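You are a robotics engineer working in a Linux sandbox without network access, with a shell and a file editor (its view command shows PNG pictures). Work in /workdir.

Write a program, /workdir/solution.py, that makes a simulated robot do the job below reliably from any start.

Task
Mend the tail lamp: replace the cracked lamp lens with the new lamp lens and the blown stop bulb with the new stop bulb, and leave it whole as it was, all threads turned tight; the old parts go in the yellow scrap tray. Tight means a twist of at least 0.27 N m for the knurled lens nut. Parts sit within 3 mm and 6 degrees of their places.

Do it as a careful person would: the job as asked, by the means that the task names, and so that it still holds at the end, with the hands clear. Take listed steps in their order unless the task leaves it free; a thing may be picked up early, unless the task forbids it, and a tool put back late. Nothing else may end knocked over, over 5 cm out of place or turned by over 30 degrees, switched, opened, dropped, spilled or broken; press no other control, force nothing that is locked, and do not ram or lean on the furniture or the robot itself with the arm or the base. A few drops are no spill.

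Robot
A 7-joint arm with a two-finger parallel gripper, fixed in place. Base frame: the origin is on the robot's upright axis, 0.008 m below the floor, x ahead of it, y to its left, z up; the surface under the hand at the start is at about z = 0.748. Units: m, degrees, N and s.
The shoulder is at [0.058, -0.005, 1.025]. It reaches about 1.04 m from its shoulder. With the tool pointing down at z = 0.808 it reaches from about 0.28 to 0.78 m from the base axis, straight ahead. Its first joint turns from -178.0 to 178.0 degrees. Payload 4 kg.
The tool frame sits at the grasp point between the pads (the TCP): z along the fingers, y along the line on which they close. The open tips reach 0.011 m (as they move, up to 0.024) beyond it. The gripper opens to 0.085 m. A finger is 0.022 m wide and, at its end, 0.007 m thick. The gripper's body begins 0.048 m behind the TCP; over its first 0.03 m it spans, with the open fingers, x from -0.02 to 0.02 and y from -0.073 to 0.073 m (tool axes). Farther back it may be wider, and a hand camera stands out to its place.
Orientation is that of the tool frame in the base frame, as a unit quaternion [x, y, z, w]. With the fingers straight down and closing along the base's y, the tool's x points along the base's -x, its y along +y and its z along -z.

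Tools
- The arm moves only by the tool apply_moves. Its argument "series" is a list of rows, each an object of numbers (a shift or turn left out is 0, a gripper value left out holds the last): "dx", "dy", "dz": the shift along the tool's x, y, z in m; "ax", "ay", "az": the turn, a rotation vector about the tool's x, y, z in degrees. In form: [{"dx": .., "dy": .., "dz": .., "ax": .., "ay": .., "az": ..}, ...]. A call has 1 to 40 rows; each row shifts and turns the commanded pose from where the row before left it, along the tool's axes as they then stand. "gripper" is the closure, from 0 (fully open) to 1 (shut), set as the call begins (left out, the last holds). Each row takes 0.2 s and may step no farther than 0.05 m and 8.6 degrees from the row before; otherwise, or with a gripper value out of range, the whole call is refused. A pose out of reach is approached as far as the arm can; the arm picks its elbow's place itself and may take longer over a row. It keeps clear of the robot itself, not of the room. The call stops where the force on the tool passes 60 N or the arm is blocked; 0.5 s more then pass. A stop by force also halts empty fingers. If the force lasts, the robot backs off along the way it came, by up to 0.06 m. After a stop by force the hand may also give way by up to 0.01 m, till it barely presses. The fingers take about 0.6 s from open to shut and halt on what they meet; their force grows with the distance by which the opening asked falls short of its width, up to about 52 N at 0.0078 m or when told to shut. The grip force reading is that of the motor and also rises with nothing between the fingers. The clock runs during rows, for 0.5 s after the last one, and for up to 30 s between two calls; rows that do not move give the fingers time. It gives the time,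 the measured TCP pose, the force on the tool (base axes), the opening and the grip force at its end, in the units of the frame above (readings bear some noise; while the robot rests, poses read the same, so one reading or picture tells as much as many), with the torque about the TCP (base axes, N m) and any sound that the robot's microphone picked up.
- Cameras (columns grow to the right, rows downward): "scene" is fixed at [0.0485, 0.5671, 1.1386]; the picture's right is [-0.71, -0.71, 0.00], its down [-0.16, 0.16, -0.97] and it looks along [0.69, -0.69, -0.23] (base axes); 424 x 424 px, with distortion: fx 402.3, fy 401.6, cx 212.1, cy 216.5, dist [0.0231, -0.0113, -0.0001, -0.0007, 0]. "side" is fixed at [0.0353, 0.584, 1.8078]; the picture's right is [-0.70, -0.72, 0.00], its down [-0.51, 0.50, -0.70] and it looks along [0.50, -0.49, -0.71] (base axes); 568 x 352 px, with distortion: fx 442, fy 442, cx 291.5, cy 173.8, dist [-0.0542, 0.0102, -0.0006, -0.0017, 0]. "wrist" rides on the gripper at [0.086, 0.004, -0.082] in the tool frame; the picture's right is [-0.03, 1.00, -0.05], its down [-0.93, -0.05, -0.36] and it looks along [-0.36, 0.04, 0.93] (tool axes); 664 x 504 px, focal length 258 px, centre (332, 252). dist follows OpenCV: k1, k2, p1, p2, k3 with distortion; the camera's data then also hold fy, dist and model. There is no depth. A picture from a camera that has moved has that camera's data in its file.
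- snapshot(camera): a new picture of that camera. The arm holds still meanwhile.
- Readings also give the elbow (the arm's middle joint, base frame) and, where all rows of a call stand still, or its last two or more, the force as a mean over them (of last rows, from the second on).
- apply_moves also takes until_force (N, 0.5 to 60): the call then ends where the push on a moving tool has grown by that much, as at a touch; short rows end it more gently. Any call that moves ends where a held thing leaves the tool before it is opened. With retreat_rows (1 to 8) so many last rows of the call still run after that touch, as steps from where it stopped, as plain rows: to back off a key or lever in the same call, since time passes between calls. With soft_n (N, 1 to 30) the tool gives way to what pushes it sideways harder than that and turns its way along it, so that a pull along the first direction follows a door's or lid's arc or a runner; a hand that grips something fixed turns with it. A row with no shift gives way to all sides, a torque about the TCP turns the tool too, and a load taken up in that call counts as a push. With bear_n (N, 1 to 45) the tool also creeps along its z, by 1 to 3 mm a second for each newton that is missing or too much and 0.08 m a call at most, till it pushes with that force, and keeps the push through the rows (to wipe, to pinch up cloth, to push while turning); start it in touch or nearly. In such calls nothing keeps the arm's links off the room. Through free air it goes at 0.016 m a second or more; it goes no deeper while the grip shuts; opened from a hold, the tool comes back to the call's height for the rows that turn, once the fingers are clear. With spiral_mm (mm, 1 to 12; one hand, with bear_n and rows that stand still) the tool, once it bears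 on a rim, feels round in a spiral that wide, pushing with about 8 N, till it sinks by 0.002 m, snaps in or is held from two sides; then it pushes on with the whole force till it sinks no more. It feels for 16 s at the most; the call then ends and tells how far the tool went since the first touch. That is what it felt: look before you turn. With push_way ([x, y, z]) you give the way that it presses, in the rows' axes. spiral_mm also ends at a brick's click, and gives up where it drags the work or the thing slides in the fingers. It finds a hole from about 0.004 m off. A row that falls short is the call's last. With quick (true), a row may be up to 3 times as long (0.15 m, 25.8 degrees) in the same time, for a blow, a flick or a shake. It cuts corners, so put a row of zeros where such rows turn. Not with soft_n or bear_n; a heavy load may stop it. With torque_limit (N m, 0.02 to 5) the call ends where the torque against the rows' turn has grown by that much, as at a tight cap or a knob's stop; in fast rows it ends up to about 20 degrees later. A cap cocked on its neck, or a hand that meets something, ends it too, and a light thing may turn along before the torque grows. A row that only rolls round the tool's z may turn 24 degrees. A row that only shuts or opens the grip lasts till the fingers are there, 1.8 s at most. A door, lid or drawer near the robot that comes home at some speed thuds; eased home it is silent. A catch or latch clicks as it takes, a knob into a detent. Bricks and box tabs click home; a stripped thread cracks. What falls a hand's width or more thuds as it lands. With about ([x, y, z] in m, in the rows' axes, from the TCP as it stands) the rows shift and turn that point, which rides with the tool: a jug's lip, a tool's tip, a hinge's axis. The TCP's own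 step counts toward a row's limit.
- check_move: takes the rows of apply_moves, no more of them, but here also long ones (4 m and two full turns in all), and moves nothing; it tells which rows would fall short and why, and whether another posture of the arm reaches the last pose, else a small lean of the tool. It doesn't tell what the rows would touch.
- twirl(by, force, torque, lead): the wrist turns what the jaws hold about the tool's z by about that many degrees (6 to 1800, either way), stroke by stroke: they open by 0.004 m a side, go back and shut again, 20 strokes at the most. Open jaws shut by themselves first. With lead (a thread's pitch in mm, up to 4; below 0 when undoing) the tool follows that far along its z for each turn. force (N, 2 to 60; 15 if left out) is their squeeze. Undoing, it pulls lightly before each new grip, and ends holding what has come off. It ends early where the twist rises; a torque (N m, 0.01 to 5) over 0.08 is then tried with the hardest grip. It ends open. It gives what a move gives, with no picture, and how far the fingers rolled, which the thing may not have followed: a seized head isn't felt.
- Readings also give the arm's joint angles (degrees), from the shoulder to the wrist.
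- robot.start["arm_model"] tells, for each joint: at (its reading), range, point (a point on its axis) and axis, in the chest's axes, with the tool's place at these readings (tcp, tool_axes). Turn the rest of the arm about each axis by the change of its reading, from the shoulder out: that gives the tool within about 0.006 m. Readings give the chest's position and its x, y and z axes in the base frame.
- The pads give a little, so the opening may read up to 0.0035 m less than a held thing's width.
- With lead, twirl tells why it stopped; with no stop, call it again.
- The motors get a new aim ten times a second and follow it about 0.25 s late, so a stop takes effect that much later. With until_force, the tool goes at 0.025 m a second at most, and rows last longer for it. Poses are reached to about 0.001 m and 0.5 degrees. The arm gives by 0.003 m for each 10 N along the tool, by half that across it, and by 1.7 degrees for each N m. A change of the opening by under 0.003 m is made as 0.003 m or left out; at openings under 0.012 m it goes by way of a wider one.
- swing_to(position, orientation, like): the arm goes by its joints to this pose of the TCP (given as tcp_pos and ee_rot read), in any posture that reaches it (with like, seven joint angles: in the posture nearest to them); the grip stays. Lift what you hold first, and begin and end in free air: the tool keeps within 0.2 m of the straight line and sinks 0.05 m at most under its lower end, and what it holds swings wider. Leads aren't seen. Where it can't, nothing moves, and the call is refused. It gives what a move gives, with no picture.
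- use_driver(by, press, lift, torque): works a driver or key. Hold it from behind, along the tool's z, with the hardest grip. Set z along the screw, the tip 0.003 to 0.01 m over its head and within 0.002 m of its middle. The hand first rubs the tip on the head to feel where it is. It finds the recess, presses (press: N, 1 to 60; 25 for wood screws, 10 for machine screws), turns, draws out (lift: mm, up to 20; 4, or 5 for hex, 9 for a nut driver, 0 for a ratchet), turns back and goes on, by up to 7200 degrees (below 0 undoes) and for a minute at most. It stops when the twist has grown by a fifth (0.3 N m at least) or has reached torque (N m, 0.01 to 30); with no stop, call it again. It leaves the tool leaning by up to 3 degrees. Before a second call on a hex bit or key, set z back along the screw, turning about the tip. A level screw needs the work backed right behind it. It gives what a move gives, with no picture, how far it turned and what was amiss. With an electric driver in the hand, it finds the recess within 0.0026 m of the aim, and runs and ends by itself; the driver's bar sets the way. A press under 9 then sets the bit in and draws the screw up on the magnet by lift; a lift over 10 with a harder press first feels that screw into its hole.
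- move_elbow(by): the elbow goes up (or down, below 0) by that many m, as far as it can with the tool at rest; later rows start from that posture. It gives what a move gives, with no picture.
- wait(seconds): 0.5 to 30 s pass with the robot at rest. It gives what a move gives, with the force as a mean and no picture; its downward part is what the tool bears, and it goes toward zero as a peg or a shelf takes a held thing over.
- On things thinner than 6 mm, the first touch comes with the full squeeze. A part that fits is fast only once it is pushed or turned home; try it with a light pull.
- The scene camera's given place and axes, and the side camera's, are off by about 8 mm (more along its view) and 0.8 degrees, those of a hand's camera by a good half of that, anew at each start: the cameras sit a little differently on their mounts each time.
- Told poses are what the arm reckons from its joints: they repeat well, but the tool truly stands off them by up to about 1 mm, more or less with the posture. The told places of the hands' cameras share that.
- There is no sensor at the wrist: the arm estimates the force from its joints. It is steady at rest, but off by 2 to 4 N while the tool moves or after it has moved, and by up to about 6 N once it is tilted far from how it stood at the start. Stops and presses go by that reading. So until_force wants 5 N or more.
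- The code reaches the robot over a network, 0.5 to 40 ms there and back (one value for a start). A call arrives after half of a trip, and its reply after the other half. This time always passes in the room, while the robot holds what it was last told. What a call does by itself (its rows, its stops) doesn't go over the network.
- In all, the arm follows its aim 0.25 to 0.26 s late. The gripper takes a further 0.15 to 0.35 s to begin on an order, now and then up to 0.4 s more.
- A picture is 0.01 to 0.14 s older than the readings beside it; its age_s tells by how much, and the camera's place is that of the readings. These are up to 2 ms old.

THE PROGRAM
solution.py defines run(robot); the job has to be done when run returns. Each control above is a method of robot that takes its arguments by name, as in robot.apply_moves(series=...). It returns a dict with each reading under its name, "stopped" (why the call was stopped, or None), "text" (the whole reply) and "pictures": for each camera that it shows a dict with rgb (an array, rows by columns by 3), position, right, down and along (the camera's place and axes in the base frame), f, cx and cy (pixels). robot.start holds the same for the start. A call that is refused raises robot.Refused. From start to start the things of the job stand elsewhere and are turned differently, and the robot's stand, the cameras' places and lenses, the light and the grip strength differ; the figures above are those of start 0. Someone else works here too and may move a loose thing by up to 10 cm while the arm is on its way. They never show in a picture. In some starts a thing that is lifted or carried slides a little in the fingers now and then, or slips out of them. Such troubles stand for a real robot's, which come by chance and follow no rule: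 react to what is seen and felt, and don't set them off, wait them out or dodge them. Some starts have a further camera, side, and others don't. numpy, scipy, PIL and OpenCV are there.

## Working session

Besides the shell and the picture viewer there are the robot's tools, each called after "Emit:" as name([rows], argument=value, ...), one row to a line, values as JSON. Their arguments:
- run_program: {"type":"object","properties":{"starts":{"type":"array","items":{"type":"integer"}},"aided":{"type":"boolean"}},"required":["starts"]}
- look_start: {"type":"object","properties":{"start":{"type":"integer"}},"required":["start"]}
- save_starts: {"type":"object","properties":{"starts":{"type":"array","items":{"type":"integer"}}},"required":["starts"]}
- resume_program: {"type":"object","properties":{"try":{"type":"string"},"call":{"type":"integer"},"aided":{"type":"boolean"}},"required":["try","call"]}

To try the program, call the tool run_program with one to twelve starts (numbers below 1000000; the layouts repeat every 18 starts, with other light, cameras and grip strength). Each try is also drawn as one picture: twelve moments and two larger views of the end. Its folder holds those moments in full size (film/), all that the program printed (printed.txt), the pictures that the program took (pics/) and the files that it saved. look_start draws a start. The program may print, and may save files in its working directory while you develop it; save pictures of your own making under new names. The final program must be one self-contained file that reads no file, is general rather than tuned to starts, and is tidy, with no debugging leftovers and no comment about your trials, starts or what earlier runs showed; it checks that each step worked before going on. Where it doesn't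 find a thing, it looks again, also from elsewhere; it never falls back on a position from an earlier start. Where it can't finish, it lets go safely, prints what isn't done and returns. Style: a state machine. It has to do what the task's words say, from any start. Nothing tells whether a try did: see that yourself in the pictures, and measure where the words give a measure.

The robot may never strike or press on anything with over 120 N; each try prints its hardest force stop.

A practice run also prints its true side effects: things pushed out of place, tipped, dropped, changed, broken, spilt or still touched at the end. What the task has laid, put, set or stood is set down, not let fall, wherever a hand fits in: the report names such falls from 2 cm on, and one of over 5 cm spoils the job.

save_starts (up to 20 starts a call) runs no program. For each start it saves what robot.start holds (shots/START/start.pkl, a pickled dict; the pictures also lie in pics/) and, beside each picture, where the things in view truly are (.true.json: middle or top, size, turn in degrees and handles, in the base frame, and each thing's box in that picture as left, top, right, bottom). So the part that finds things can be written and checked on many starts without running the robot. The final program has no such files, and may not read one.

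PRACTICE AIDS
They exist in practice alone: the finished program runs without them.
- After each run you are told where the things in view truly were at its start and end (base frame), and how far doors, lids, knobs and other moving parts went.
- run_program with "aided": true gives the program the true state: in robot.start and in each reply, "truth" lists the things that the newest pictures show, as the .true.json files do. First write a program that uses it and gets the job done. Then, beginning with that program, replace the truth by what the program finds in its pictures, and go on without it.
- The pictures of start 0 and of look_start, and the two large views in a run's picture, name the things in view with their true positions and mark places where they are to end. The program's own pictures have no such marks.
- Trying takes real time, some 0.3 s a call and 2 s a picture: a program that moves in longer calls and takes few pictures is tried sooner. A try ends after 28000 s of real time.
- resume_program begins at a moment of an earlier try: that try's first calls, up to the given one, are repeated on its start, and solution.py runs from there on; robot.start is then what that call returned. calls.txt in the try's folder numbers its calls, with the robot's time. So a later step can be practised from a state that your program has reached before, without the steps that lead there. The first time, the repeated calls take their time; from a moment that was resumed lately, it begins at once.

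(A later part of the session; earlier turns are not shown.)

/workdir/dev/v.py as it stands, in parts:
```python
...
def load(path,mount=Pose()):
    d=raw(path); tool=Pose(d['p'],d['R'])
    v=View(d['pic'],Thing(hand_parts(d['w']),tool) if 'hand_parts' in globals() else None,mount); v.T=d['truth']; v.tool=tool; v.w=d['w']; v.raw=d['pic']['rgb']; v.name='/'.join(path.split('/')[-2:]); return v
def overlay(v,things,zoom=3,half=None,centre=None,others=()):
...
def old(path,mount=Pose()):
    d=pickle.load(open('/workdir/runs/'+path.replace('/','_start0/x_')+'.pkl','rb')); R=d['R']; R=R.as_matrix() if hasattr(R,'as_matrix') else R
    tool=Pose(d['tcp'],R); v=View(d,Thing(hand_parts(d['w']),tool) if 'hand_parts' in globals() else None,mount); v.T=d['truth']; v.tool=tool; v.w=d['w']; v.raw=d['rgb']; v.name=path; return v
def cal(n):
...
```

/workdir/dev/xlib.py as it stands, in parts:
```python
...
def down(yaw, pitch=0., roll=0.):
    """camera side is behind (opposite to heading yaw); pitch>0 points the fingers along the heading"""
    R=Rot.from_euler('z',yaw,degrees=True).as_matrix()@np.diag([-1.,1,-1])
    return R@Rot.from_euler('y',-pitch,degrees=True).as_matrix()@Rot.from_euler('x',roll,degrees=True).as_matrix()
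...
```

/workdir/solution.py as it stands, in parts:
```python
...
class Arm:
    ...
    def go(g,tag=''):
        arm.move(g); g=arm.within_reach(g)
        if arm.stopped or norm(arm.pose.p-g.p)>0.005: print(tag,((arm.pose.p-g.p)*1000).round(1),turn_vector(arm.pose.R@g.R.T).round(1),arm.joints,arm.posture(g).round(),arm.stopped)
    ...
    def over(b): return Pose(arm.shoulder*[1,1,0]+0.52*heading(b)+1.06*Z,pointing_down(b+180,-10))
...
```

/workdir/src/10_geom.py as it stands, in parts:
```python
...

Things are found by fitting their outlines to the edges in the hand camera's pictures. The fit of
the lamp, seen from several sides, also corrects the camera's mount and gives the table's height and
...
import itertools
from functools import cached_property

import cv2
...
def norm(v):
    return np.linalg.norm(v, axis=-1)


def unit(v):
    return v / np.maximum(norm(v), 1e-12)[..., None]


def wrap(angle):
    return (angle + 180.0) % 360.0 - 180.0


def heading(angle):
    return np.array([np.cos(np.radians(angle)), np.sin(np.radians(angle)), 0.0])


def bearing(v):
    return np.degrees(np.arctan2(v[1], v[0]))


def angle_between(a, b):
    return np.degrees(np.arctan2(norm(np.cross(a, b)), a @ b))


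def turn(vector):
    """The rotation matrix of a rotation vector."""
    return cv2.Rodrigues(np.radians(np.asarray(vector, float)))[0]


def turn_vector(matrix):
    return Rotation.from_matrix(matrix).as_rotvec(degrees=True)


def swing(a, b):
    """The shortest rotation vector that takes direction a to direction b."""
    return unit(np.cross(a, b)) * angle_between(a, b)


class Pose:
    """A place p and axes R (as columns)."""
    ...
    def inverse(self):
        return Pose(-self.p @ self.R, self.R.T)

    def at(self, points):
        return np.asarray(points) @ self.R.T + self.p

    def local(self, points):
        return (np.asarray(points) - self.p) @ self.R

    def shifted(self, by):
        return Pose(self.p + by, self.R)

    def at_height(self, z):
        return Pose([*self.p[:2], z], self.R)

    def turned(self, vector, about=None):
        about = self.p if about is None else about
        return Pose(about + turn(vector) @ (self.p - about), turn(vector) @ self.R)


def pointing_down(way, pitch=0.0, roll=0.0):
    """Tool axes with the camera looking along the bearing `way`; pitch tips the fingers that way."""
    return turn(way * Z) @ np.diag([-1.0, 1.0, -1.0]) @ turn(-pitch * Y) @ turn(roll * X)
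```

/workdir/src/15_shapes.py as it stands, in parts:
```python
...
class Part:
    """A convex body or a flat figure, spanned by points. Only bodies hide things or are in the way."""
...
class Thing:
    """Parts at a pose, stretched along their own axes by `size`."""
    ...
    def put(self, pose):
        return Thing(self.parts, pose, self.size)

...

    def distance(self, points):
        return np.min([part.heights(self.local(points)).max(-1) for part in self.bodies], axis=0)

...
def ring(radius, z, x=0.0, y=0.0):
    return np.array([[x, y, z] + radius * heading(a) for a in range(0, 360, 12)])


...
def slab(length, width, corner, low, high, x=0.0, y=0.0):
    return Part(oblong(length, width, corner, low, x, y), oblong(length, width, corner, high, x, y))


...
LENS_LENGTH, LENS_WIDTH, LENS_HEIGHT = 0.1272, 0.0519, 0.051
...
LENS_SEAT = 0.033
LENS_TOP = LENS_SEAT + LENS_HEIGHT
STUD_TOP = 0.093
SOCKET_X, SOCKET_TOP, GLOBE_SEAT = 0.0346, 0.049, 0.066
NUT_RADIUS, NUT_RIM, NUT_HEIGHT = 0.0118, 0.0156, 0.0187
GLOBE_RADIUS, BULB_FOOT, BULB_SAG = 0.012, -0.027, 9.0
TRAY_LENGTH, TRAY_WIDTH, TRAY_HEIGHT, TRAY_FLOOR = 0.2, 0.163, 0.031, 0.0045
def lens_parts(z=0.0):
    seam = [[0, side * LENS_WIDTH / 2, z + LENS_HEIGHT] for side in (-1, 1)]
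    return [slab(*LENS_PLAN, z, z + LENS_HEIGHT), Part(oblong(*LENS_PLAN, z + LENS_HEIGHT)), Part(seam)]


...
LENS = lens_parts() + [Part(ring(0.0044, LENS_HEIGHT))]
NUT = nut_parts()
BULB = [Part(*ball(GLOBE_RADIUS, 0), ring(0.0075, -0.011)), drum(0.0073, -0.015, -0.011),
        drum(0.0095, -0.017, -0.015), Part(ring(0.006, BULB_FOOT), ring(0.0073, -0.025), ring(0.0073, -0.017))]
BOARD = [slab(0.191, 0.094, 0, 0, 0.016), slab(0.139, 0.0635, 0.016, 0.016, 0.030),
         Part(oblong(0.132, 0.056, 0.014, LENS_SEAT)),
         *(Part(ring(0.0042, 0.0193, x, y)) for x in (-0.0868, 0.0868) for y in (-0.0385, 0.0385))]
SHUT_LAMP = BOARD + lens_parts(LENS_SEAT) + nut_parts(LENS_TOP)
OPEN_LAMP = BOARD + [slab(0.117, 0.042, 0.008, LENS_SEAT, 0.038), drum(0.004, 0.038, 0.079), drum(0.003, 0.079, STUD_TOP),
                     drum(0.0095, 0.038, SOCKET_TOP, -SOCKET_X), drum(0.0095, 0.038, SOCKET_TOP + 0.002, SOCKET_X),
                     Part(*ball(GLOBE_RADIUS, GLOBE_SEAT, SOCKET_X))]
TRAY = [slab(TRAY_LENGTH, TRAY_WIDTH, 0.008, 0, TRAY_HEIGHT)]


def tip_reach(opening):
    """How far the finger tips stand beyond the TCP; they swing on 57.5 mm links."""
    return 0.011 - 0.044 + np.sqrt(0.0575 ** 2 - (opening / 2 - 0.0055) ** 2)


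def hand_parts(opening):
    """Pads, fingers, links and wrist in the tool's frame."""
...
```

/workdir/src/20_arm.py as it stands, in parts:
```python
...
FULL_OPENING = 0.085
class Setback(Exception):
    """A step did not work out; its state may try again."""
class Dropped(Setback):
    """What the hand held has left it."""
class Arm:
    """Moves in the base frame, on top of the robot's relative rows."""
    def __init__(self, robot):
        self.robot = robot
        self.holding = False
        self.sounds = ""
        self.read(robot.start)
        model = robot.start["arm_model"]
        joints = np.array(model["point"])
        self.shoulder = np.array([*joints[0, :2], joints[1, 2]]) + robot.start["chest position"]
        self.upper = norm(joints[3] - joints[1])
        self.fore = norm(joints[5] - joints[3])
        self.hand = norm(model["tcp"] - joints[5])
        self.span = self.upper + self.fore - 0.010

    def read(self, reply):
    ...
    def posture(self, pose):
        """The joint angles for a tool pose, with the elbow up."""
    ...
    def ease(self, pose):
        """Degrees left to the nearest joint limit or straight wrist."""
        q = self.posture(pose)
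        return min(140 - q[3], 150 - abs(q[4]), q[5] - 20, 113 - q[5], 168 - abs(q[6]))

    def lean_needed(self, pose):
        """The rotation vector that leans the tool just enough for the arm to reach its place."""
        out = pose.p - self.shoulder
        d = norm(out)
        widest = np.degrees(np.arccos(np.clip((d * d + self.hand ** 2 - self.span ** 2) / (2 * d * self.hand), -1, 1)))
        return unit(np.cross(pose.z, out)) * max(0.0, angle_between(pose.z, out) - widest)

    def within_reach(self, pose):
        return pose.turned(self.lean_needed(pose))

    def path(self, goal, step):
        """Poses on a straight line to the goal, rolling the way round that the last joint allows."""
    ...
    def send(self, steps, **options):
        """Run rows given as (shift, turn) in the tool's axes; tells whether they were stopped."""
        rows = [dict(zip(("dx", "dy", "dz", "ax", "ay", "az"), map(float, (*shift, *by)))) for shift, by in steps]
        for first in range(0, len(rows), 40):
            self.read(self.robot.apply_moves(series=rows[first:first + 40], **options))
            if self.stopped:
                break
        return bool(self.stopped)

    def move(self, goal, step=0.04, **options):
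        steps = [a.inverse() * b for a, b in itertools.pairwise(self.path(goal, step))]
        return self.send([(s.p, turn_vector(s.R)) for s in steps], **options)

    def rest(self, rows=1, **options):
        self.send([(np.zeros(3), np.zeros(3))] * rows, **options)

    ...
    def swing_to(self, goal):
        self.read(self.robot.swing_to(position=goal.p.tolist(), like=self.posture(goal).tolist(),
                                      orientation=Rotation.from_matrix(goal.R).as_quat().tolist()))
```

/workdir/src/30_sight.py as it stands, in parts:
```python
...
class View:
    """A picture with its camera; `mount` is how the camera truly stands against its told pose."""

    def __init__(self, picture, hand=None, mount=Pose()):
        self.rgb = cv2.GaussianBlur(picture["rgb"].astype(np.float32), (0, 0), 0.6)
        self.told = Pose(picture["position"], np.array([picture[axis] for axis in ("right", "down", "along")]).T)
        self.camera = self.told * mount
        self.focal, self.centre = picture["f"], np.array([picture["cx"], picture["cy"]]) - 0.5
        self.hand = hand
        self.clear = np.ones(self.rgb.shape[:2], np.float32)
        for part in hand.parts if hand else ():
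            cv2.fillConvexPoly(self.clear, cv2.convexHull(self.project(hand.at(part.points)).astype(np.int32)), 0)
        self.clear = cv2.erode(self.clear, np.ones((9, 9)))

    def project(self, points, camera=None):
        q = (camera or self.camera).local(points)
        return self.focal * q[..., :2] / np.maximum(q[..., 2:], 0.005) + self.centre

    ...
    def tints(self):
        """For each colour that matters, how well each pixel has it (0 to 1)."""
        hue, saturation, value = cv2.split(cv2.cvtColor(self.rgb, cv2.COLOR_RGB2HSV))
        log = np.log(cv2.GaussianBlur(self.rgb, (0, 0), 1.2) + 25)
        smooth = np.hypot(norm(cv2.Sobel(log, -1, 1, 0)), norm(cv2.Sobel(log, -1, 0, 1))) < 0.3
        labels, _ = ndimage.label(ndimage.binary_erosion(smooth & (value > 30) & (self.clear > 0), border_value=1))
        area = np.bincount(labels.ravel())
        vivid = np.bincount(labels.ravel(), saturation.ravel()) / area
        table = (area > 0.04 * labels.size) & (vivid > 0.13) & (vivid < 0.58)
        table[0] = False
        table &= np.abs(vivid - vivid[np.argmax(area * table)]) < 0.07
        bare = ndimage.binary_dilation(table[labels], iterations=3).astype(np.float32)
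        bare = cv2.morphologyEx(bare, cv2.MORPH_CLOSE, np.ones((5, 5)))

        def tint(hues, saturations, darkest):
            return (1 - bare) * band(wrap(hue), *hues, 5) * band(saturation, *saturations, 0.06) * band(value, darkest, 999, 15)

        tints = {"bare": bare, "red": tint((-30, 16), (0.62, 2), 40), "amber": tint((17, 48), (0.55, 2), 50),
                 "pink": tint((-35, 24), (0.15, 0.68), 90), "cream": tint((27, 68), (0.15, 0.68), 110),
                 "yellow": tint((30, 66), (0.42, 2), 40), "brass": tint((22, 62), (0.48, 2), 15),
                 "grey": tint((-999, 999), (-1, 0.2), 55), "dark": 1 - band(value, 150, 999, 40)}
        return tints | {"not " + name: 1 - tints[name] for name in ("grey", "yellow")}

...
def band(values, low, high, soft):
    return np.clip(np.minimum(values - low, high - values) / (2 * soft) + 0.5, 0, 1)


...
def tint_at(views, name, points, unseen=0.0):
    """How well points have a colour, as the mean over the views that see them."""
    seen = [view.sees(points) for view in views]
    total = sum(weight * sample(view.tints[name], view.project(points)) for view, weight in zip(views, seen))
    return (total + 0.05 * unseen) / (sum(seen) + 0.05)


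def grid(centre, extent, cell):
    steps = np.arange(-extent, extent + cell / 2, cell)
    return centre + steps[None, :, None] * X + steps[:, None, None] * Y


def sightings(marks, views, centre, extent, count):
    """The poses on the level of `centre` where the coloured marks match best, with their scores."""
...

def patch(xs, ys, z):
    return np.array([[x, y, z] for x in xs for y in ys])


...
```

```bash
cd /workdir && python - <<'E'
s=open('src/15_shapes.py').read()
a=s.index('TRAY = ['); b=s.index('def tip_reach')
s=s[:a]+'''TRAY = [wall for side in (-0.5, 0.5) for wall in (
    slab(TRAY_LENGTH - 0.004, 0.004, 0, 0, TRAY_HEIGHT, y=side * (TRAY_WIDTH - 0.004)),
    slab(0.004, TRAY_WIDTH - 0.004, 0, 0, TRAY_HEIGHT, x=side * (TRAY_LENGTH - 0.004)))]


'''+s[b:]
s+='''@cache
def hand_skin(opening):
    """Points all over the hand and its camera."""
    camera = slab(0.065, 0.1, 0, -0.115, -0.068, x=0.07)
    wrist, *links = hand_parts(opening)
    points = np.vstack([np.linspace(a, b, 9) for part in (*links, camera) for a, b in itertools.combinations(part.points, 2)]
                       + [ring(0.045, z) for z in np.arange(-0.3, -0.07, 0.025)])
    cells = np.where(points[:, 2:] > -0.02, 0.003, 0.012)
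    return points[np.unique(np.rint(points / cells) * cells, axis=0, return_index=True)[1]]


'''
s=s.replace('''    def distance(self''','''    def centre(self):
        own = np.vstack([part.points for part in self.parts])
        return self.at((own.min(0) + own.max(0)) / 2)

    def distance(self''')
open('src/15_shapes.py','w').write(s)

s=open('src/10_geom.py').read()
s=s.replace("from functools import cached_property\n","from collections import Counter, namedtuple\nfrom functools import cache, cached_property\n")
open('src/10_geom.py','w').write(s)

s=open('src/20_arm.py').read()
s=s.replace("self.holding = False","self.held_at = None")
s=s.replace('''            if self.stopped:
                break
        return''','''            if self.held_at and self.opening < self.held_at - 0.003:
                self.held_at = None
                raise Dropped("it slipped out of the fingers")
            if self.stopped:
                break
        return''')
a=s.index('    def rest(')
s=s[:a]+'''    def go(self, goal, step=0.04):
        if self.move(goal, step):
            raise Setback(f"the arm was stopped: {self.stopped}")

    def settle(self, goal):
        """Go to a pose and take out what the joints' friction leaves over."""
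        goal = self.within_reach(goal)
        for _ in range(4):
            if norm(self.pose.p - goal.p) < 0.0004 and norm(turn_vector(goal.R.T @ self.pose.R)) < 0.4:
                break
            self.go(goal, 0.02)

    def lower(self, depth, force=6.0):
        """Feel straight down; tells whether something was met."""
        return self.move(self.pose.shifted(-depth * Z), 0.003, until_force=force)

    def rise(self, height, step=0.02):
        self.go(self.pose.shifted(height * Z), step)

    def roll(self, angle, feed=0.0, pace=24.0, **options):
        count = int(np.ceil(abs(angle) / pace)) or 1
        return self.send([(feed / count * Z, angle / count * Z)] * count, **options)

    def rest(self, rows=1, **options):
        self.send([(np.zeros(3), np.zeros(3))] * rows, **options)

    def grip(self, opening):
        self.held_at = None
        self.rest(gripper=float(np.clip(1 - opening / FULL_OPENING, 0, 1)))

    def take(self, width, hard=False):
        self.grip(0 if hard else width - 0.006)
        if abs(self.opening - width + 0.0005) > 0.003:
            found = self.opening
            self.grip(max(width, found) + 0.012)
            raise Setback(f"the fingers closed to {found:.4f} m on a thing {width:.4f} m wide")
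        self.held_at = self.opening

    def raise_elbow(self):
        if abs(self.joints[2]) > 30:
            self.read(self.robot.move_elbow(by=0.15))

    def unwind(self, goal):
        """Go to a pose; an arm that stands with its elbow far round is brought there by its joints."""
        for offset in (0 * Z, 0.05 * Z, 0.06 * goal.y, -0.06 * goal.y, -0.08 * goal.x):
            if self.joints[1] > 0 and abs(self.joints[2]) < 45:
                break
            via = goal.shifted(offset)
            try:
                self.read(self.robot.swing_to(position=via.p.tolist(), like=self.posture(via).tolist(),
                                              orientation=Rotation.from_matrix(via.R).as_quat().tolist()))
            except self.robot.Refused:
                continue
        self.go(goal)


'''
open('src/20_arm.py','w').write(s)

s=open('src/30_sight.py').read()
s=s.replace("def __init__(self, picture, hand=None, mount=Pose()):","def __init__(self, picture, mount=Pose(), hand=None, load=None):")
s=s.replace('''        for part in hand.parts if hand else ():
            cv2.fillConvexPoly(self.clear, cv2.convexHull(self.project(hand.at(part.points)).astype(np.int32)), 0)
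''','''        for thing in filter(None, (hand, load)):
            for part in thing.bodies:
                cv2.fillConvexPoly(self.clear, cv2.convexHull(self.project(thing.at(part.points)).astype(np.int32)), 0)
''')
s=s.replace('''"grey": tint((-999, 999), (-1, 0.2), 55), "dark": 1 - band(value, 150, 999, 40)}
        return tints | {"not " + name: 1 - tints[name] for name in ("grey", "yellow")}''','''"grey": tint((-999, 999), (-1, 0.2), 55), "paper": tint((-999, 999), (-1, 0.22), 120),
                 "black": tint((-999, 999), (-1, 0.4), -99) * band(value, -99, 80, 15)}
        return tints | {"not " + name: 1 - tints[name] for name in ("grey", "black")}''')
s=s[:s.index('def patch(')]
open('src/30_sight.py','w').write(s)
E
cat > src/35_find.py <<'E'
def patch(xs, ys, z):
    return np.array([[x, y, z] for x in xs for y in ys])


def two_tone(first, second, z):
    half = patch((0.016, 0.035, 0.054), (-0.019, 0, 0.019), z)
    return {first: half * [-1, 1, 1], second: half}


def dot(tint, z):
    return {tint: ring(0.006, z)[::5], "not " + tint: ring(0.019, z)[::3]}


OLD_LENS, NEW_LENS, OLD_BULB, NEW_BULB = "cracked lens", "new lens", "blown bulb", "new bulb"
LENS_NUT, SCRAP_TRAY, LAMP, LEAFLET = "lens nut", "scrap tray", "lamp", "leaflet"

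# How a loose thing is known: its shape, its colours as seen from above, and the ways it can lie.
Kind = namedtuple("Kind", "parts marks rests")
LENS_RESTS = [Pose().turned(a * X, about=LENS_HEIGHT / 2 * Z) for a in (0, 90, 180, 270)]
BULB_RESTS = [Pose(GLOBE_RADIUS * Z, turn((BULB_SAG - 90) * Y))]
NUT_RESTS = [Pose()]
CAP_MARK = {"brass": patch((0.018, 0.023), (-0.003, 0.003), 0.009)}
KINDS = {LAMP: Kind(SHUT_LAMP, two_tone("pink", "cream", LENS_TOP) | {"grey": ring(0.005, LENS_TOP + NUT_RIM)}, [Pose()]),
         OLD_LENS: Kind(LENS, two_tone("pink", "cream", LENS_HEIGHT), LENS_RESTS),
         NEW_LENS: Kind(LENS, two_tone("red", "amber", LENS_HEIGHT), LENS_RESTS),
         OLD_BULB: Kind(BULB, dot("black", GLOBE_RADIUS) | CAP_MARK, BULB_RESTS),
         NEW_BULB: Kind(BULB, dot("grey", GLOBE_RADIUS) | CAP_MARK, BULB_RESTS),
         LENS_NUT: Kind(NUT, dot("grey", NUT_RIM), NUT_RESTS)}
ON_TABLE = [0.005, 0.005, 0.0007, 0, 0, 12]


def largest_patch(mask):
    labels, count = ndimage.label(mask)
    return labels == 1 + np.argmax(np.bincount(labels.ravel(), minlength=2)[1:])


def find_trays(views, centre, extent):
    cell = 0.003
    plan = grid(centre, extent + 0.15, cell)
    yellow = ndimage.binary_opening(tint_at(views, "yellow", plan + TRAY_HEIGHT * Z) > 0.55, np.ones((5, 5)))
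    points = plan[largest_patch(yellow)]
    if len(points) * cell ** 2 < 0.3 * TRAY_LENGTH * TRAY_WIDTH:
        return []
    middle, sides, angle = cv2.minAreaRect(points[:, :2].astype(np.float32))
    pose = Pose([*middle, centre[2]], turn((angle + 90 * (sides[1] > sides[0])) * Z))
    size = np.clip([max(sides) / TRAY_LENGTH, min(sides) / TRAY_WIDTH, 1], 0.85, 1.15)
    return [fit(Thing(TRAY, pose, size), views, [0.005, 0.005, 0, 0, 0, 3, 0, 0.03, 0.03, 0.02], 4)[0]]


def find_things(name, views, centre, extent, size, leeway=ON_TABLE):
    """Whatever may be that thing within `extent` of a place on the table, the likeliest first."""
    if name == SCRAP_TRAY:
        return find_trays(views, centre, extent)
    kind, found = KINDS[name], []
    for pose, score in sightings(kind.marks, views, centre, extent, 6):
        fits = [fit(Thing(kind.parts, pose * Pose(rest.p * size, rest.R), size), views, leeway)[0] for rest in kind.rests]
        best = max(fits, key=lambda thing: thing.support)
        found.append((best.support * score ** 0.3, best))
    return [thing for _, thing in sorted(found, key=lambda pair: -pair[0])]


def find_leaflet(views, centre, outward):
    """The leaflet that leans back behind the lamp, as a wedge on its lower edge."""
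    plan = grid(centre, 0.5, 0.004)
    paper = (tint_at(views, "paper", plan) > 0.5) & ((plan - centre) @ heading(outward) > 0.06)
    points = plan[largest_patch(ndimage.binary_closing(ndimage.binary_opening(paper), iterations=3))]
    if len(points) < 300:
        return None
    edges = []
    for yaw in outward + np.arange(-30, 31):
        frame = Pose(centre, turn(yaw * Z))
        depth, along, _ = frame.local(points).T
        front = np.percentile(depth, 0.3)
        edges.append((np.sum(depth < front + 0.012), frame, front, along[depth < front + 0.03]))
    _, frame, front, along = max(edges, key=lambda edge: edge[0])
    ends = min(along.min(), along.max() - 0.44), max(along.max(), along.min() + 0.44)
    return Thing([Part([[front + back, end, z] for end in ends for back, z in ((0, 0), (0.2, 0), (0.2, 0.29))])], frame)


E
cat > src/40_bench.py <<'E'
# ------------------------------------------------------------------------------------------- bench


class Bench:
    """What is known of the work place, and the ways of finding out."""

    def __init__(self, robot, arm):
        self.robot, self.arm = robot, arm
        self.mount = Pose()
        self.table, self.size = 0.745, 1.0  # first guesses, until the lamp is measured
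        self.things = {}
        self.load = None  # what the hand holds, in the tool's frame
        self.overviews, self.close_ups = [], []
        self.ahead = self.first_bearing()

    @property
    def lamp(self):
        return self.things[LAMP]

    def on_table(self, point):
        return np.array([*point[:2], self.table])

    def outward(self, point):
        return bearing(point - self.arm.shoulder)

    def carried(self):
        return self.load and self.load.put(self.arm.pose * self.load.pose)

    def first_bearing(self):
        """Which way the gaudy things lie, by the fixed camera."""
        view = View(self.robot.start["pictures"]["scene"])
        foot = self.on_table(self.arm.shoulder) + 0.025 * Z
        plan = grid(foot, 0.9, 0.005)
        plan = plan[np.abs(norm(plan - foot) - 0.62) < 0.28]
        way = sum(unit(tint_at([view], name, plan) @ (plan - foot)) for name in ("yellow", "red"))
        return bearing(way + 0.01 * (self.arm.pose.p - foot))

    def look(self):
        reply = self.robot.snapshot(camera="wrist")
        self.arm.read(reply)
        return View(reply["pictures"]["wrist"], self.mount, Thing(hand_parts(self.arm.opening), self.arm.pose), self.carried())

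    def travel(self, goal):
        """Go up, across and down, with the hand and its load above everything on the table."""
        arm = self.arm
        bulk = np.vstack([hand_skin(0.03)] + ([self.load.points()] if self.load else []))
        level = self.table + STUD_TOP + 0.025 - min((bulk @ pose.R.T)[:, 2].min() for pose in arm.path(goal, 0.05))
        if arm.pose.p[2] < level - 0.005:
            arm.go(arm.pose.at_height(level), 0.025)
        arm.go(goal.at_height(max(level, goal.p[2])))
        arm.raise_elbow()
        if goal.p[2] < level:
            arm.go(goal, 0.025)

    def overview(self, way, radius=0.53, height=0.32):
        along = View(self.robot.start["pictures"]["wrist"]).told.z @ Rotation.from_quat(self.robot.start["ee_rot"]).as_matrix()
        place = self.on_table(self.arm.shoulder) + radius * heading(way) + height * Z
        return Pose(place, pointing_down(way + 180, -angle_between(along, Z) - 3))

    def survey(self, attempt=0):
        """Pictures of the whole work place; later attempts take them from elsewhere."""
        ways, radius = (((-20, 0, 20), 0.53), ((30, 10, -10, -30), 0.42), ((-34, -12, 12, 34), 0.58))[attempt % 3]
        cameras = [picture["position"] for name, picture in self.robot.start["pictures"].items() if name != "wrist"]
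        self.overviews = []
        for way in ways:
            pose = self.overview(self.ahead + way, radius)
            if all(norm((pose.p - camera)[:2]) > 0.22 for camera in cameras):
                self.travel(pose)
                self.overviews.append(self.look())
        return self.overviews

    def look_at(self, point, poses, distance, aside=0.04):
        """Pictures of a point for some (roll, pitch) of the tool, the roll counted from the outward way."""
        views = []
        for way, pitch in poses:
            R = pointing_down(self.outward(point) + 180 + way, pitch)
            goal = Pose(point - R @ [aside, 0, distance], R)
            while self.gap(self.arm.within_reach(goal).at(hand_skin(FULL_OPENING)), only=[LEAFLET]) < 0.025:
                goal = goal.shifted(0.01 * Z - 0.01 * heading(self.outward(point)))
            self.travel(goal)
            views.append(self.look())
        return views

    def look_closely(self, point, distance=0.15):
        side = -60 if self.arm.joints[6] < 0 else 60
        self.close_ups = self.look_at(self.on_table(point) + 0.02 * Z, [(side, 0), (-side, 0)], distance, 0.02)
        return self.close_ups

    def measure_lamp(self, lamp):
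        """Fit the lamp and the camera's mount together, to pictures from all round."""
        views = self.look_at(lamp.at(0.04 * Z), [(80, 22), (0, -20), (-80, 22)], 0.135, 0.035)
        leeway = [0.01, 0.01, 0.015, 0, 0, 4, 0.04, 0, 0, 0, 0.005, 0.005, 0.007, 0.6, 0.6, 0.6]
        top = Thing(lens_parts(LENS_SEAT)[1:], lamp.pose, 1.0)
        top, mount = max((fit(top.put(top.pose.shifted(lift * Z)), views + self.overviews, leeway, 14) for lift in (-0.015, 0, 0.015)),
                         key=lambda result: result[0].support)
        views += self.look_at(top.at((LENS_TOP + NUT_HEIGHT) * Z), [(-120, 0), (0, 0), (120, 0)], 0.04, 0)
        for view in views + self.overviews:
            view.camera = view.camera * mount
        lamp, rest = fit(Thing(SHUT_LAMP, top.pose, top.size), views, leeway, 4)
        if lamp.support < 0.5:
            raise Setback("what looked like the lamp does not have its shape")
        for view in views + self.overviews:
            view.camera = view.camera * rest
        self.mount = self.mount * mount * rest
        self.things[LAMP], self.table, self.size = lamp, lamp.pose.p[2], lamp.size[0]
        self.ahead = self.outward(lamp.pose.p)
        self.close_ups = views

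    def candidates(self, name, views, centre, extent):
        """Sightings of a thing that are not something else that is known."""
        others = [thing for other, thing in self.things.items() if other in (LAMP, LEAFLET)]
        return [thing for thing in find_things(name, views, self.on_table(centre), extent, self.size)
                if all(other.distance(thing.centre()) > 0.003 for other in others)]

    def locate(self, name):
        """Find a loose thing from close by: where it was last seen, else anywhere on the table."""
        leads = [self.things.pop(name)] if name in self.things else []
        for attempt in range(4):
            if attempt or not leads:
                leads = self.candidates(name, self.survey(attempt - 1), self.lamp.pose.p, 0.65)[:3]
            for lead in leads:
                for _ in range(2):
                    place = lead.centre()
                    found = self.candidates(name, self.look_closely(place, 0.22 if name == SCRAP_TRAY else 0.15), place, 0.16)
                    if not found:
                        break
                    lead = found[0]
                    if lead.support > 0.4 and norm((lead.centre() - place)[:2]) < 0.04:
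                        self.things[name] = lead
                        return lead
        raise Setback(f"the {name} is nowhere to be seen")

    def gap(self, points, only=None, but=()):
        """The least distance from points to the known things."""
        gaps = [0.05]
        for name, thing in self.things.items():
            if name not in but and (only is None or name in only):
                corners = thing.points()
                near = points[((points > corners.min(0) - 0.05) & (points < corners.max(0) + 0.05)).all(-1)]
                gaps.append(thing.distance(near).min(initial=1))
        return min(gaps)

    def clutter(self, points):
        """How much of these points stands where the last close pictures show something unknown."""
        points = points[points[:, 2] < self.table + 0.06]
        weight = 1 - (points[:, 2] - self.table) / 0.06
        for view in self.close_ups:
            weight *= tint_at([view], "bare", points) < 0.5
        weight *= tint_at(self.close_ups, "bare", points, 1.0) < 0.5
        feet = points[weight > 0] * [1, 1, 0] + (self.table + 0.012) * Z
        unknown = np.ones(len(feet), bool)
        for name, thing in self.things.items():
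            unknown &= thing.distance(feet) > (0.1 if name == SCRAP_TRAY else 0.006)
        return weight[weight > 0][unknown].sum()

    def cost(self, tool, opening, but=()):
        """How awkward a tool pose is: 0 if it is easily reached and clear of everything."""
        lean = norm(self.arm.lean_needed(tool))
        tool = self.arm.within_reach(tool)
        points = tool.at(hand_skin(opening))
        bulk = points[hand_skin(opening)[:, 2] < -0.02]
        tight = max(0, 0.005 - self.gap(points, but=but), 0.012 - self.gap(bulk, but=but), self.table + 0.012 - bulk[:, 2].min())
        return lean + 3 * max(0, 5 - self.arm.ease(tool)) + 3000 * tight

    def free_spots(self, views):
        """Places on the bare table in easy reach, with the room round each, the best first."""
        cell = 0.01
        plan = grid(self.lamp.pose.p, 0.5, cell)
        bare = tint_at(self.overviews, "bare", plan) > 0.4
        bare &= tint_at(views, "bare", plan, 1.0) > 0.4
        for thing in self.things.values():
            bare &= thing.distance(plan + 0.012 * Z) > 0.005
        room = ndimage.distance_transform_edt(bare) * cell
        merit = room.clip(0, 0.1) - 0.1 * norm(plan - self.lamp.pose.p)
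        merit[np.abs(norm((plan - self.arm.shoulder)[..., :2]) - 0.56) > 0.11] = -1
        while merit.max() > 0:
            best = np.unravel_index(merit.argmax(), merit.shape)
            yield plan[best], room[best]
            merit[norm(plan - plan[best]) < 0.05] = -1


E
cat > src/50_handle.py <<'E'
# ---------------------------------------------------------------------------------------- handling

# A way to take a thing: the tool's pose, the opening on the way in, the thing's width, and a demerit.
Grasp = namedtuple("Grasp", "tool opening width demerit")


def reaching(point, way, pitch=0.0, depth=0.0, aside=0.0):
    """The tool pose that has a point between its pads, `depth` beyond the TCP."""
    R = pointing_down(way, pitch)
    return Pose(point - R @ [aside, 0, depth], R)


def lens_grasps(lens):
    for flip, pitch, shift, sink in itertools.product((0, 180), (0, -12, 12, -24, 24), (0, -0.018, 0.018), (0.015, 0.009)):
        point = lens.centre() + shift * lens.pose.x + (LENS_HEIGHT * lens.size[0] / 2 - sink) * Z
        yield Grasp(reaching(point, bearing(lens.pose.x) + flip, pitch, 0.01), 0.068, LENS_WIDTH * lens.size[0],
                    0.25 * abs(pitch) + 300 * abs(shift) + 400 * (0.015 - sink))


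def nut_grasps(nut):
    for way in range(0, 360, 15):
        yield Grasp(reaching(nut.pose.p, way, depth=NUT_DEPTH), 0.038, 2 * NUT_RADIUS * nut.size[0], 0)


def bulb_grasps(bulb):
    """From above, across the globe or from end to end."""
    way, size = bearing(bulb.pose.z), bulb.size[0]
    for flip, skew, pitch in itertools.product((0, 180), (0, -12, 12, -24, 24), (0, -20, 20)):
        for opening, back in itertools.product((0.036, 0.03), (0.002, 0.006)):
            yield Grasp(reaching(bulb.pose.p + back * heading(way + skew), way + flip + skew, pitch, 0.016), opening,
                        2 * GLOBE_RADIUS * size, 0.15 * abs(skew) + 0.2 * abs(pitch) + 300 * (0.036 - opening) + 500 * back)
        if not skew:
            yield Grasp(reaching(bulb.centre(), way + flip + 90, pitch, 0.016), 0.048, (GLOBE_RADIUS - BULB_FOOT) * size,
                        9 + 0.2 * abs(pitch))


def slanting_grasps(bulb):
    """From behind the globe, so that a tilt of the hand stands the bulb on its cap."""
    for pitch in (50, 56, 44):
        yield Grasp(reaching(bulb.pose.p, bearing(bulb.pose.z), -pitch, 0.0165, -0.004), 0.038, 2 * GLOBE_RADIUS * bulb.size[0],
                    0.2 * abs(pitch - 50))


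def upright(point, step=15):
    return [Pose(point, turn(yaw * Z)) for yaw in range(0, 360, step)]


class Handler:
    """Picks things up, keeps an eye on them in the hand, and sets them down."""

    def __init__(self, robot):
        self.arm = Arm(robot)
        self.bench = Bench(robot, self.arm)
        self.held = None

    def grasp_cost(self, name, grasp):
        points = self.arm.within_reach(grasp.tool).at(hand_skin(grasp.opening))
        return (grasp.demerit + self.bench.cost(grasp.tool, grasp.opening, [name]) + self.bench.clutter(points)
                + 0.005 * abs(self.arm.posture(grasp.tool)[6]))

    def best_grasp(self, name, grasps):
        return min(grasps, key=lambda grasp: self.grasp_cost(name, grasp))

    def placing_cost(self, goal, opening=0.036):
        tool = goal * self.bench.load.pose.inverse()
        return self.bench.cost(tool, opening) + 0.005 * abs(self.arm.posture(tool)[6])

    def close_on(self, name, thing, grasp, hard=False):
        """Come down over a thing and grip it."""
        arm = self.arm
        tool = arm.within_reach(grasp.tool)
        arm.settle(tool.at_height(arm.pose.p[2]))
        if arm.move(tool, 0.005, until_force=8) and arm.pose.p[2] > tool.p[2] + 0.003:
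            arm.rise(0.03)
            raise Setback(f"the fingers met something above the {name}")
        if not arm.stopped:
            arm.settle(tool)
        arm.take(grasp.width, hard)
        pose = arm.pose.inverse() * thing.pose
        if thing.parts is LENS:
            across = max((*pose.R.T, *-pose.R.T), key=lambda axis: axis[1])
            pose = pose.turned(swing(across, Y), about=0.01 * Z)
        middle = pose.p if thing.parts is BULB and grasp.width < 0.03 else thing.put(pose).centre()
        self.held, self.bench.load = name, thing.put(pose.shifted(-middle[1] * Y))
        self.bench.things.pop(name, None)

    def pick(self, name, grasp):
        """Take a thing off the table, after a last look from just above it."""
        bench, thing = self.bench, self.bench.things[name]
        self.arm.grip(grasp.opening)
        bench.travel(grasp.tool.shifted(0.06 * Z))
        seen, _ = fit(thing, [bench.look()], ON_TABLE, 4)
        if seen.support < 0.3 or norm(seen.centre() - thing.centre()) > 0.005:
            raise Setback(f"the {name} is no longer where it was")
        bench.things[name] = seen
        grasp = grasp._replace(tool=grasp.tool.shifted(seen.centre() - thing.centre()))
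        self.close_on(name, seen, grasp)
        self.arm.rise(0.04, 0.01)
        self.check_hold(bench.look())

    def check_hold(self, view):
        """See how the load sits in the fingers now."""
        tool, load = self.arm.pose, self.bench.carried()
        pads = Pose(tool.at(0.015 * Z), tool.R)
        sway = 3 if load.parts is BULB else 0.5
        seen, _ = fit(load, [view], [0.001, 0.0003, 0.001, sway, 4, sway], 4, pads)
        self.bench.load = seen.put(tool.inverse() * seen.pose)

    def release(self, goal=None):
        """Open the fingers and draw the hand up; the thing is then known to be where it was left."""
        bench = self.bench
        if goal:
            bench.things[self.held] = bench.carried()
        self.arm.grip(self.arm.opening + 0.012)
        self.held = bench.load = None
        self.arm.rise(0.04, 0.015)

    def set_down(self, goal):
        """Lower the load until it rests at that pose, and let go."""
        arm = self.arm
        tool = arm.within_reach(goal * self.bench.load.pose.inverse())
        arm.go(tool.shifted(0.035 * Z), 0.025)
        arm.move(tool.shifted(-0.012 * Z), 0.004, until_force=5)
        self.release(goal)

    def put_aside(self, rests, room, cost=lambda goal: 0):
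        """Set the load down on a free part of the table, in the best of some resting poses."""
        bench, views = self.bench, []
        for _ in range(4):
            spots = list(itertools.islice(bench.free_spots(views), 8))
            goals = [(rank + 500 * max(0, room - free), rest.shifted(spot)) for rank, (spot, free) in enumerate(spots) for rest in rests]
            if not goals:
                bench.survey(1)
                continue
            _, goal = min(goals, key=lambda pair: pair[0] + self.placing_cost(pair[1]) + cost(pair[1]))
            bench.travel((goal * bench.load.pose.inverse()).shifted(0.1 * Z))
            views.append(bench.look())
            self.check_hold(views[-1])
            if tint_at(views, "bare", grid(bench.on_table(goal.p), 0.6 * room, 0.005), 1.0).mean() > 0.9:
                return self.set_down(goal)
        raise Setback(f"there is no free place for the {self.held}")

    def tray_places(self, thing, rest):
        """Poses for a thing on the tray's floor, each with a demerit for a close fit."""
        tray = self.bench.things[SCRAP_TRAY]
        inner = tray.size[:2] * [TRAY_LENGTH, TRAY_WIDTH] / 2 - 0.006
        for x, y, yaw in itertools.product(np.linspace(-0.06, 0.06, 9), np.linspace(-0.045, 0.045, 7), range(0, 360, 30)):
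            laid = thing.put(Pose(R=turn((bearing(tray.pose.x) + yaw) * Z) @ rest))
            pose = laid.pose.shifted(tray.pose.at([x, y, TRAY_FLOOR]) - [*laid.centre()[:2], laid.points()[:, 2].min()])
            points = thing.put(pose).points()
            spare = (inner - np.abs(tray.pose.local(points)[:, :2])).min()
            if spare > 0.005:
                spare = min(spare, self.bench.gap(points, only=[OLD_LENS, OLD_BULB]))
                yield 600 * max(0, 0.016 - spare), pose


E
cat > src/60_job.py <<'E'
# --------------------------------------------------------------------------------------------- job

PITCH = 0.001  # of the nut's thread
STROKE = 260.0  # the turn of the wrist between two grips
TIGHT = 0.27  # N m


class Job(Handler):
    """The state machine. A state returns the next one, or raises Setback to be tried again."""

    def __init__(self, robot):
        super().__init__(robot)
        self.setbacks = Counter()
        self.lens_seat = None

    def run(self):
        state = self.find_lamp
        while state:
            try:
                state = state()
            except (Setback, self.arm.robot.Refused) as trouble:
                print(f"{state.__name__}: {trouble}")
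                self.setbacks[state] += 1
                if self.setbacks[state] > 1 or isinstance(trouble, Dropped):
                    return

    def lamp_point(self, z, x=0.0):
        return self.bench.lamp.at(np.array([x, 0, z]))

    def find_lamp(self):
        bench, attempt = self.bench, self.setbacks[self.find_lamp]
        self.arm.unwind(bench.overview(bench.ahead - 20))
        centre = bench.on_table(self.arm.shoulder) + 0.65 * heading(bench.ahead)
        found = find_things(LAMP, bench.survey(attempt), centre, 0.5, 1.0, [0.01, 0.01, 0.01, 0, 0, 8])
        if not found:
            raise Setback("the lamp is not in view")
        bench.measure_lamp(found[0])
        lamp = bench.lamp
        self.lens_seat = Pose(self.lamp_point(LENS_SEAT), lamp.pose.R)
        if leaflet := find_leaflet(bench.overviews, lamp.pose.p, bench.ahead):
            bench.things[LEAFLET] = leaflet
        for name in (SCRAP_TRAY, NEW_LENS, NEW_BULB):
            if found := bench.candidates(name, bench.overviews, lamp.pose.p, 0.6):
                bench.things[name] = found[0]
            else:
                bench.locate(name)
        return self.unscrew_nut

    # The nut is turned in strokes, with the tool's axis on the stud.

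    def at_nut(self, wrist, height):
        """The tool over the stud, with its last joint at about that angle."""
        stud = self.lamp_point(0)
        return Pose(stud, pointing_down(self.bench.outward(stud) + 180 + wrist)).at_height(height)

    def regrip_nut(self, wrist):
        arm = self.arm
        goal = self.at_nut(wrist, arm.pose.p[2])
        arm.grip(0.036)
        arm.roll(arm.joints[6] - wrist if False else wrap(arm.posture(arm.pose)[6]) - wrist)
        arm.settle(goal)
        arm.take(2 * NUT_RADIUS * self.bench.size, hard=True)

    def nut_is_free(self):
        """A light pull: either the nut comes up with the hand, or the hand goes back."""
        arm = self.arm
        start = arm.pose.p[2]
        arm.rise(0.003)
        if arm.pose.p[2] > start + 0.0015:
            arm.rise(0.003)
            if arm.pose.p[2] > start + 0.004:
                return True
            arm.rise(-0.003)
        arm.rise(-0.003)
        return False

    def unscrew_nut(self):
        arm, bench = self.arm, self.bench
        nut = Thing(NUT, Pose(self.lamp_point(LENS_TOP)), bench.size)
        tool = self.at_nut(-STROKE / 2, nut.pose.p[2] + NUT_DEPTH)
        arm.grip(0.04)
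        bench.travel(tool.shifted(0.03 * Z))
        self.close_on(LENS_NUT, nut, Grasp(tool, 0.04, 2 * NUT_RADIUS * bench.size, 0), hard=True)
        for _ in range(16):
            arm.roll(-STROKE, -PITCH * STROKE / 360)
            if self.nut_is_free():
                arm.rise(0.02, 0.005)
                return self.park_nut
            self.regrip_nut(-STROKE / 2)
        self.release()
        raise Setback("the nut does not come off")

    def park_nut(self):
        self.put_aside(upright(0 * Z, 60), 0.06)
        return self.lift_old_lens

    def lift_old_lens(self):
        arm, bench = self.arm, self.bench
        lens = Thing(LENS, self.lens_seat, bench.size)
        bench.things[LAMP] = Thing(OPEN_LAMP, bench.lamp.pose, bench.size)
        places = list(self.tray_places(lens, np.eye(3)))

        def cost(grasp):
            hold = lens.pose.inverse() * grasp.tool
            onward = min(demerit + norm(arm.lean_needed(pose * hold)) + 3 * max(0, 5 - arm.ease(arm.within_reach(pose * hold))) for demerit, pose in places)
            return grasp.demerit + 3 * bench.cost(grasp.tool, grasp.opening) + onward

        grasp = min((grasp for grasp in lens_grasps(lens) if abs(lens.local(grasp.tool.at(0.01 * Z))[0]) < 0.001), key=cost)
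        arm.grip(grasp.opening)
        bench.travel(grasp.tool.shifted(0.045 * Z))
        self.close_on(OLD_LENS, lens, grasp)
        arm.rise(STUD_TOP - LENS_SEAT + 0.015, 0.006)
        return self.scrap_part

    def scrap_part(self):
        arm, bench, name = self.arm, self.bench, self.held
        rest = bench.carried().pose.R
        rest = turn(-bearing(rest[:, 0]) * Z) @ rest
        for _ in range(3):
            places = sorted(self.tray_places(bench.load, rest), key=lambda pair: pair[0] + norm(arm.lean_needed(pair[1] * bench.load.pose.inverse())))
            _, goal = min(places[:300], key=lambda pair: pair[0] + self.placing_cost(pair[1], round(arm.opening + 0.012, 3)))
            bench.travel((goal * bench.load.pose.inverse()).shifted(0.11 * Z))
            view = bench.look()
            self.check_hold(view)
            tray, _ = fit(bench.things[SCRAP_TRAY], [view], ON_TABLE, 4, others=[bench.carried()])
            if tray.support > 0.35 and norm(tray.pose.p - bench.things[SCRAP_TRAY].pose.p) < 0.005:
                self.set_down(goal)
                return self.pull_old_bulb if name == OLD_LENS else self.fetch_bulb
            bench.locate(SCRAP_TRAY)
        raise Setback("the tray is not where it was seen")

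    def bulb_from_above(self):
        """The stop bulb in its socket, and the best grasp on it."""
        bench = self.bench
        bulb = Thing(BULB, Pose(self.lamp_point(GLOBE_SEAT, -SOCKET_X)), bench.size)
        tools = [reaching(bulb.pose.p, bearing(bench.lamp.pose.x) + flip, depth=0.011) for flip in (0, 180)]
        return bulb, Grasp(min(tools, key=lambda tool: bench.cost(tool, 0.04)), 0.04, 2 * GLOBE_RADIUS * bench.size, 0)

    def pull_old_bulb(self):
        arm, bench = self.arm, self.bench
        views = bench.look_at(self.lamp_point(GLOBE_SEAT), [(60, 0)], 0.11)
        stop, flasher = (tint_at(views, "amber", self.lamp_point(GLOBE_SEAT, x) + ring(0.007, 0)).mean() for x in (-SOCKET_X, SOCKET_X))
        if stop > flasher + 0.2:
            bench.things[LAMP] = bench.lamp.put(bench.lamp.pose.turned(180 * Z))
        bulb, grasp = self.bulb_from_above()
        arm.grip(grasp.opening)
        bench.travel(grasp.tool.shifted(0.035 * Z))
        self.close_on(OLD_BULB, bulb, grasp, hard=True)
        arm.rise(0.035, 0.002)
        if arm.pose.p[2] < grasp.tool.p[2] + 0.025:
            raise Setback("the blown bulb does not come out")
        return self.scrap_part

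    def fetch_bulb(self):
        bulb = self.bench.locate(NEW_BULB)
        grasp = self.best_grasp(NEW_BULB, slanting_grasps(bulb))
        if self.grasp_cost(NEW_BULB, grasp) < 6:
            self.pick(NEW_BULB, grasp)
            return self.insert_bulb
        self.pick(NEW_BULB, self.best_grasp(NEW_BULB, bulb_grasps(bulb)))
        return self.turn_bulb

    def turn_bulb(self):
        """Lay the bulb where and how it can be taken from behind."""
        bench = self.bench
        lying = bench.carried().pose.R

        def cost(goal):
            return sum(bench.cost(next(slanting_grasps(bench.load.put(goal.turned(skew * Z)))).tool, 0.038) for skew in (-25, 25))

        self.put_aside([Pose(GLOBE_RADIUS * bench.size * Z, turn(yaw * Z) @ lying) for yaw in range(0, 360, 20)], 0.07, cost)
        return self.fetch_bulb

    def offer(self, goal, clearance):
        """Bring the load over its place on the lamp, and line the two up in one picture."""
        arm, bench = self.arm, self.bench
        bench.travel((goal * bench.load.pose.inverse()).shifted((clearance + 0.012) * Z))
        view = bench.look()
        self.check_hold(view)
        lamp, _ = fit(Thing(BOARD, bench.lamp.pose, bench.size), [view], [0.0005, 0.0005, 0.0003], 2, others=[bench.carried()])
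        tool = (goal * bench.load.pose.inverse())
        arm.settle(tool.shifted((clearance + 0.004) * Z))
        return tool

    def feel_in(self, tool, slack):
        """Lower the load to its seat, feeling round for it if need be; tells whether it got there."""
        arm = self.arm
        for _ in range(3):
            arm.move(arm.pose.at_height(tool.p[2] - 0.006), 0.003, until_force=6)
            if arm.pose.p[2] < tool.p[2] + slack:
                return True
            arm.rest(3, bear_n=8, spiral_mm=4, push_way=(-Z @ arm.pose.R).tolist())
            if arm.pose.p[2] < tool.p[2] + slack:
                return True
        return False

    def insert_bulb(self):
        self.arm.sounds = ""
        goal = min(upright(self.lamp_point(GLOBE_SEAT, -SOCKET_X), 10), key=self.placing_cost)
        if not self.feel_in(self.offer(goal, SOCKET_TOP - GLOBE_SEAT - BULB_FOOT), 0.004):
            self.arm.rise(0.03)
            raise Setback("the bulb does not enter its socket")
        self.release()
        return self.press_bulb

    def press_bulb(self):
        arm = self.arm
        bulb, grasp = self.bulb_from_above()
        arm.grip(grasp.opening)
        self.bench.travel(grasp.tool.shifted(0.035 * Z))
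        self.close_on(NEW_BULB, bulb, grasp, hard=True)
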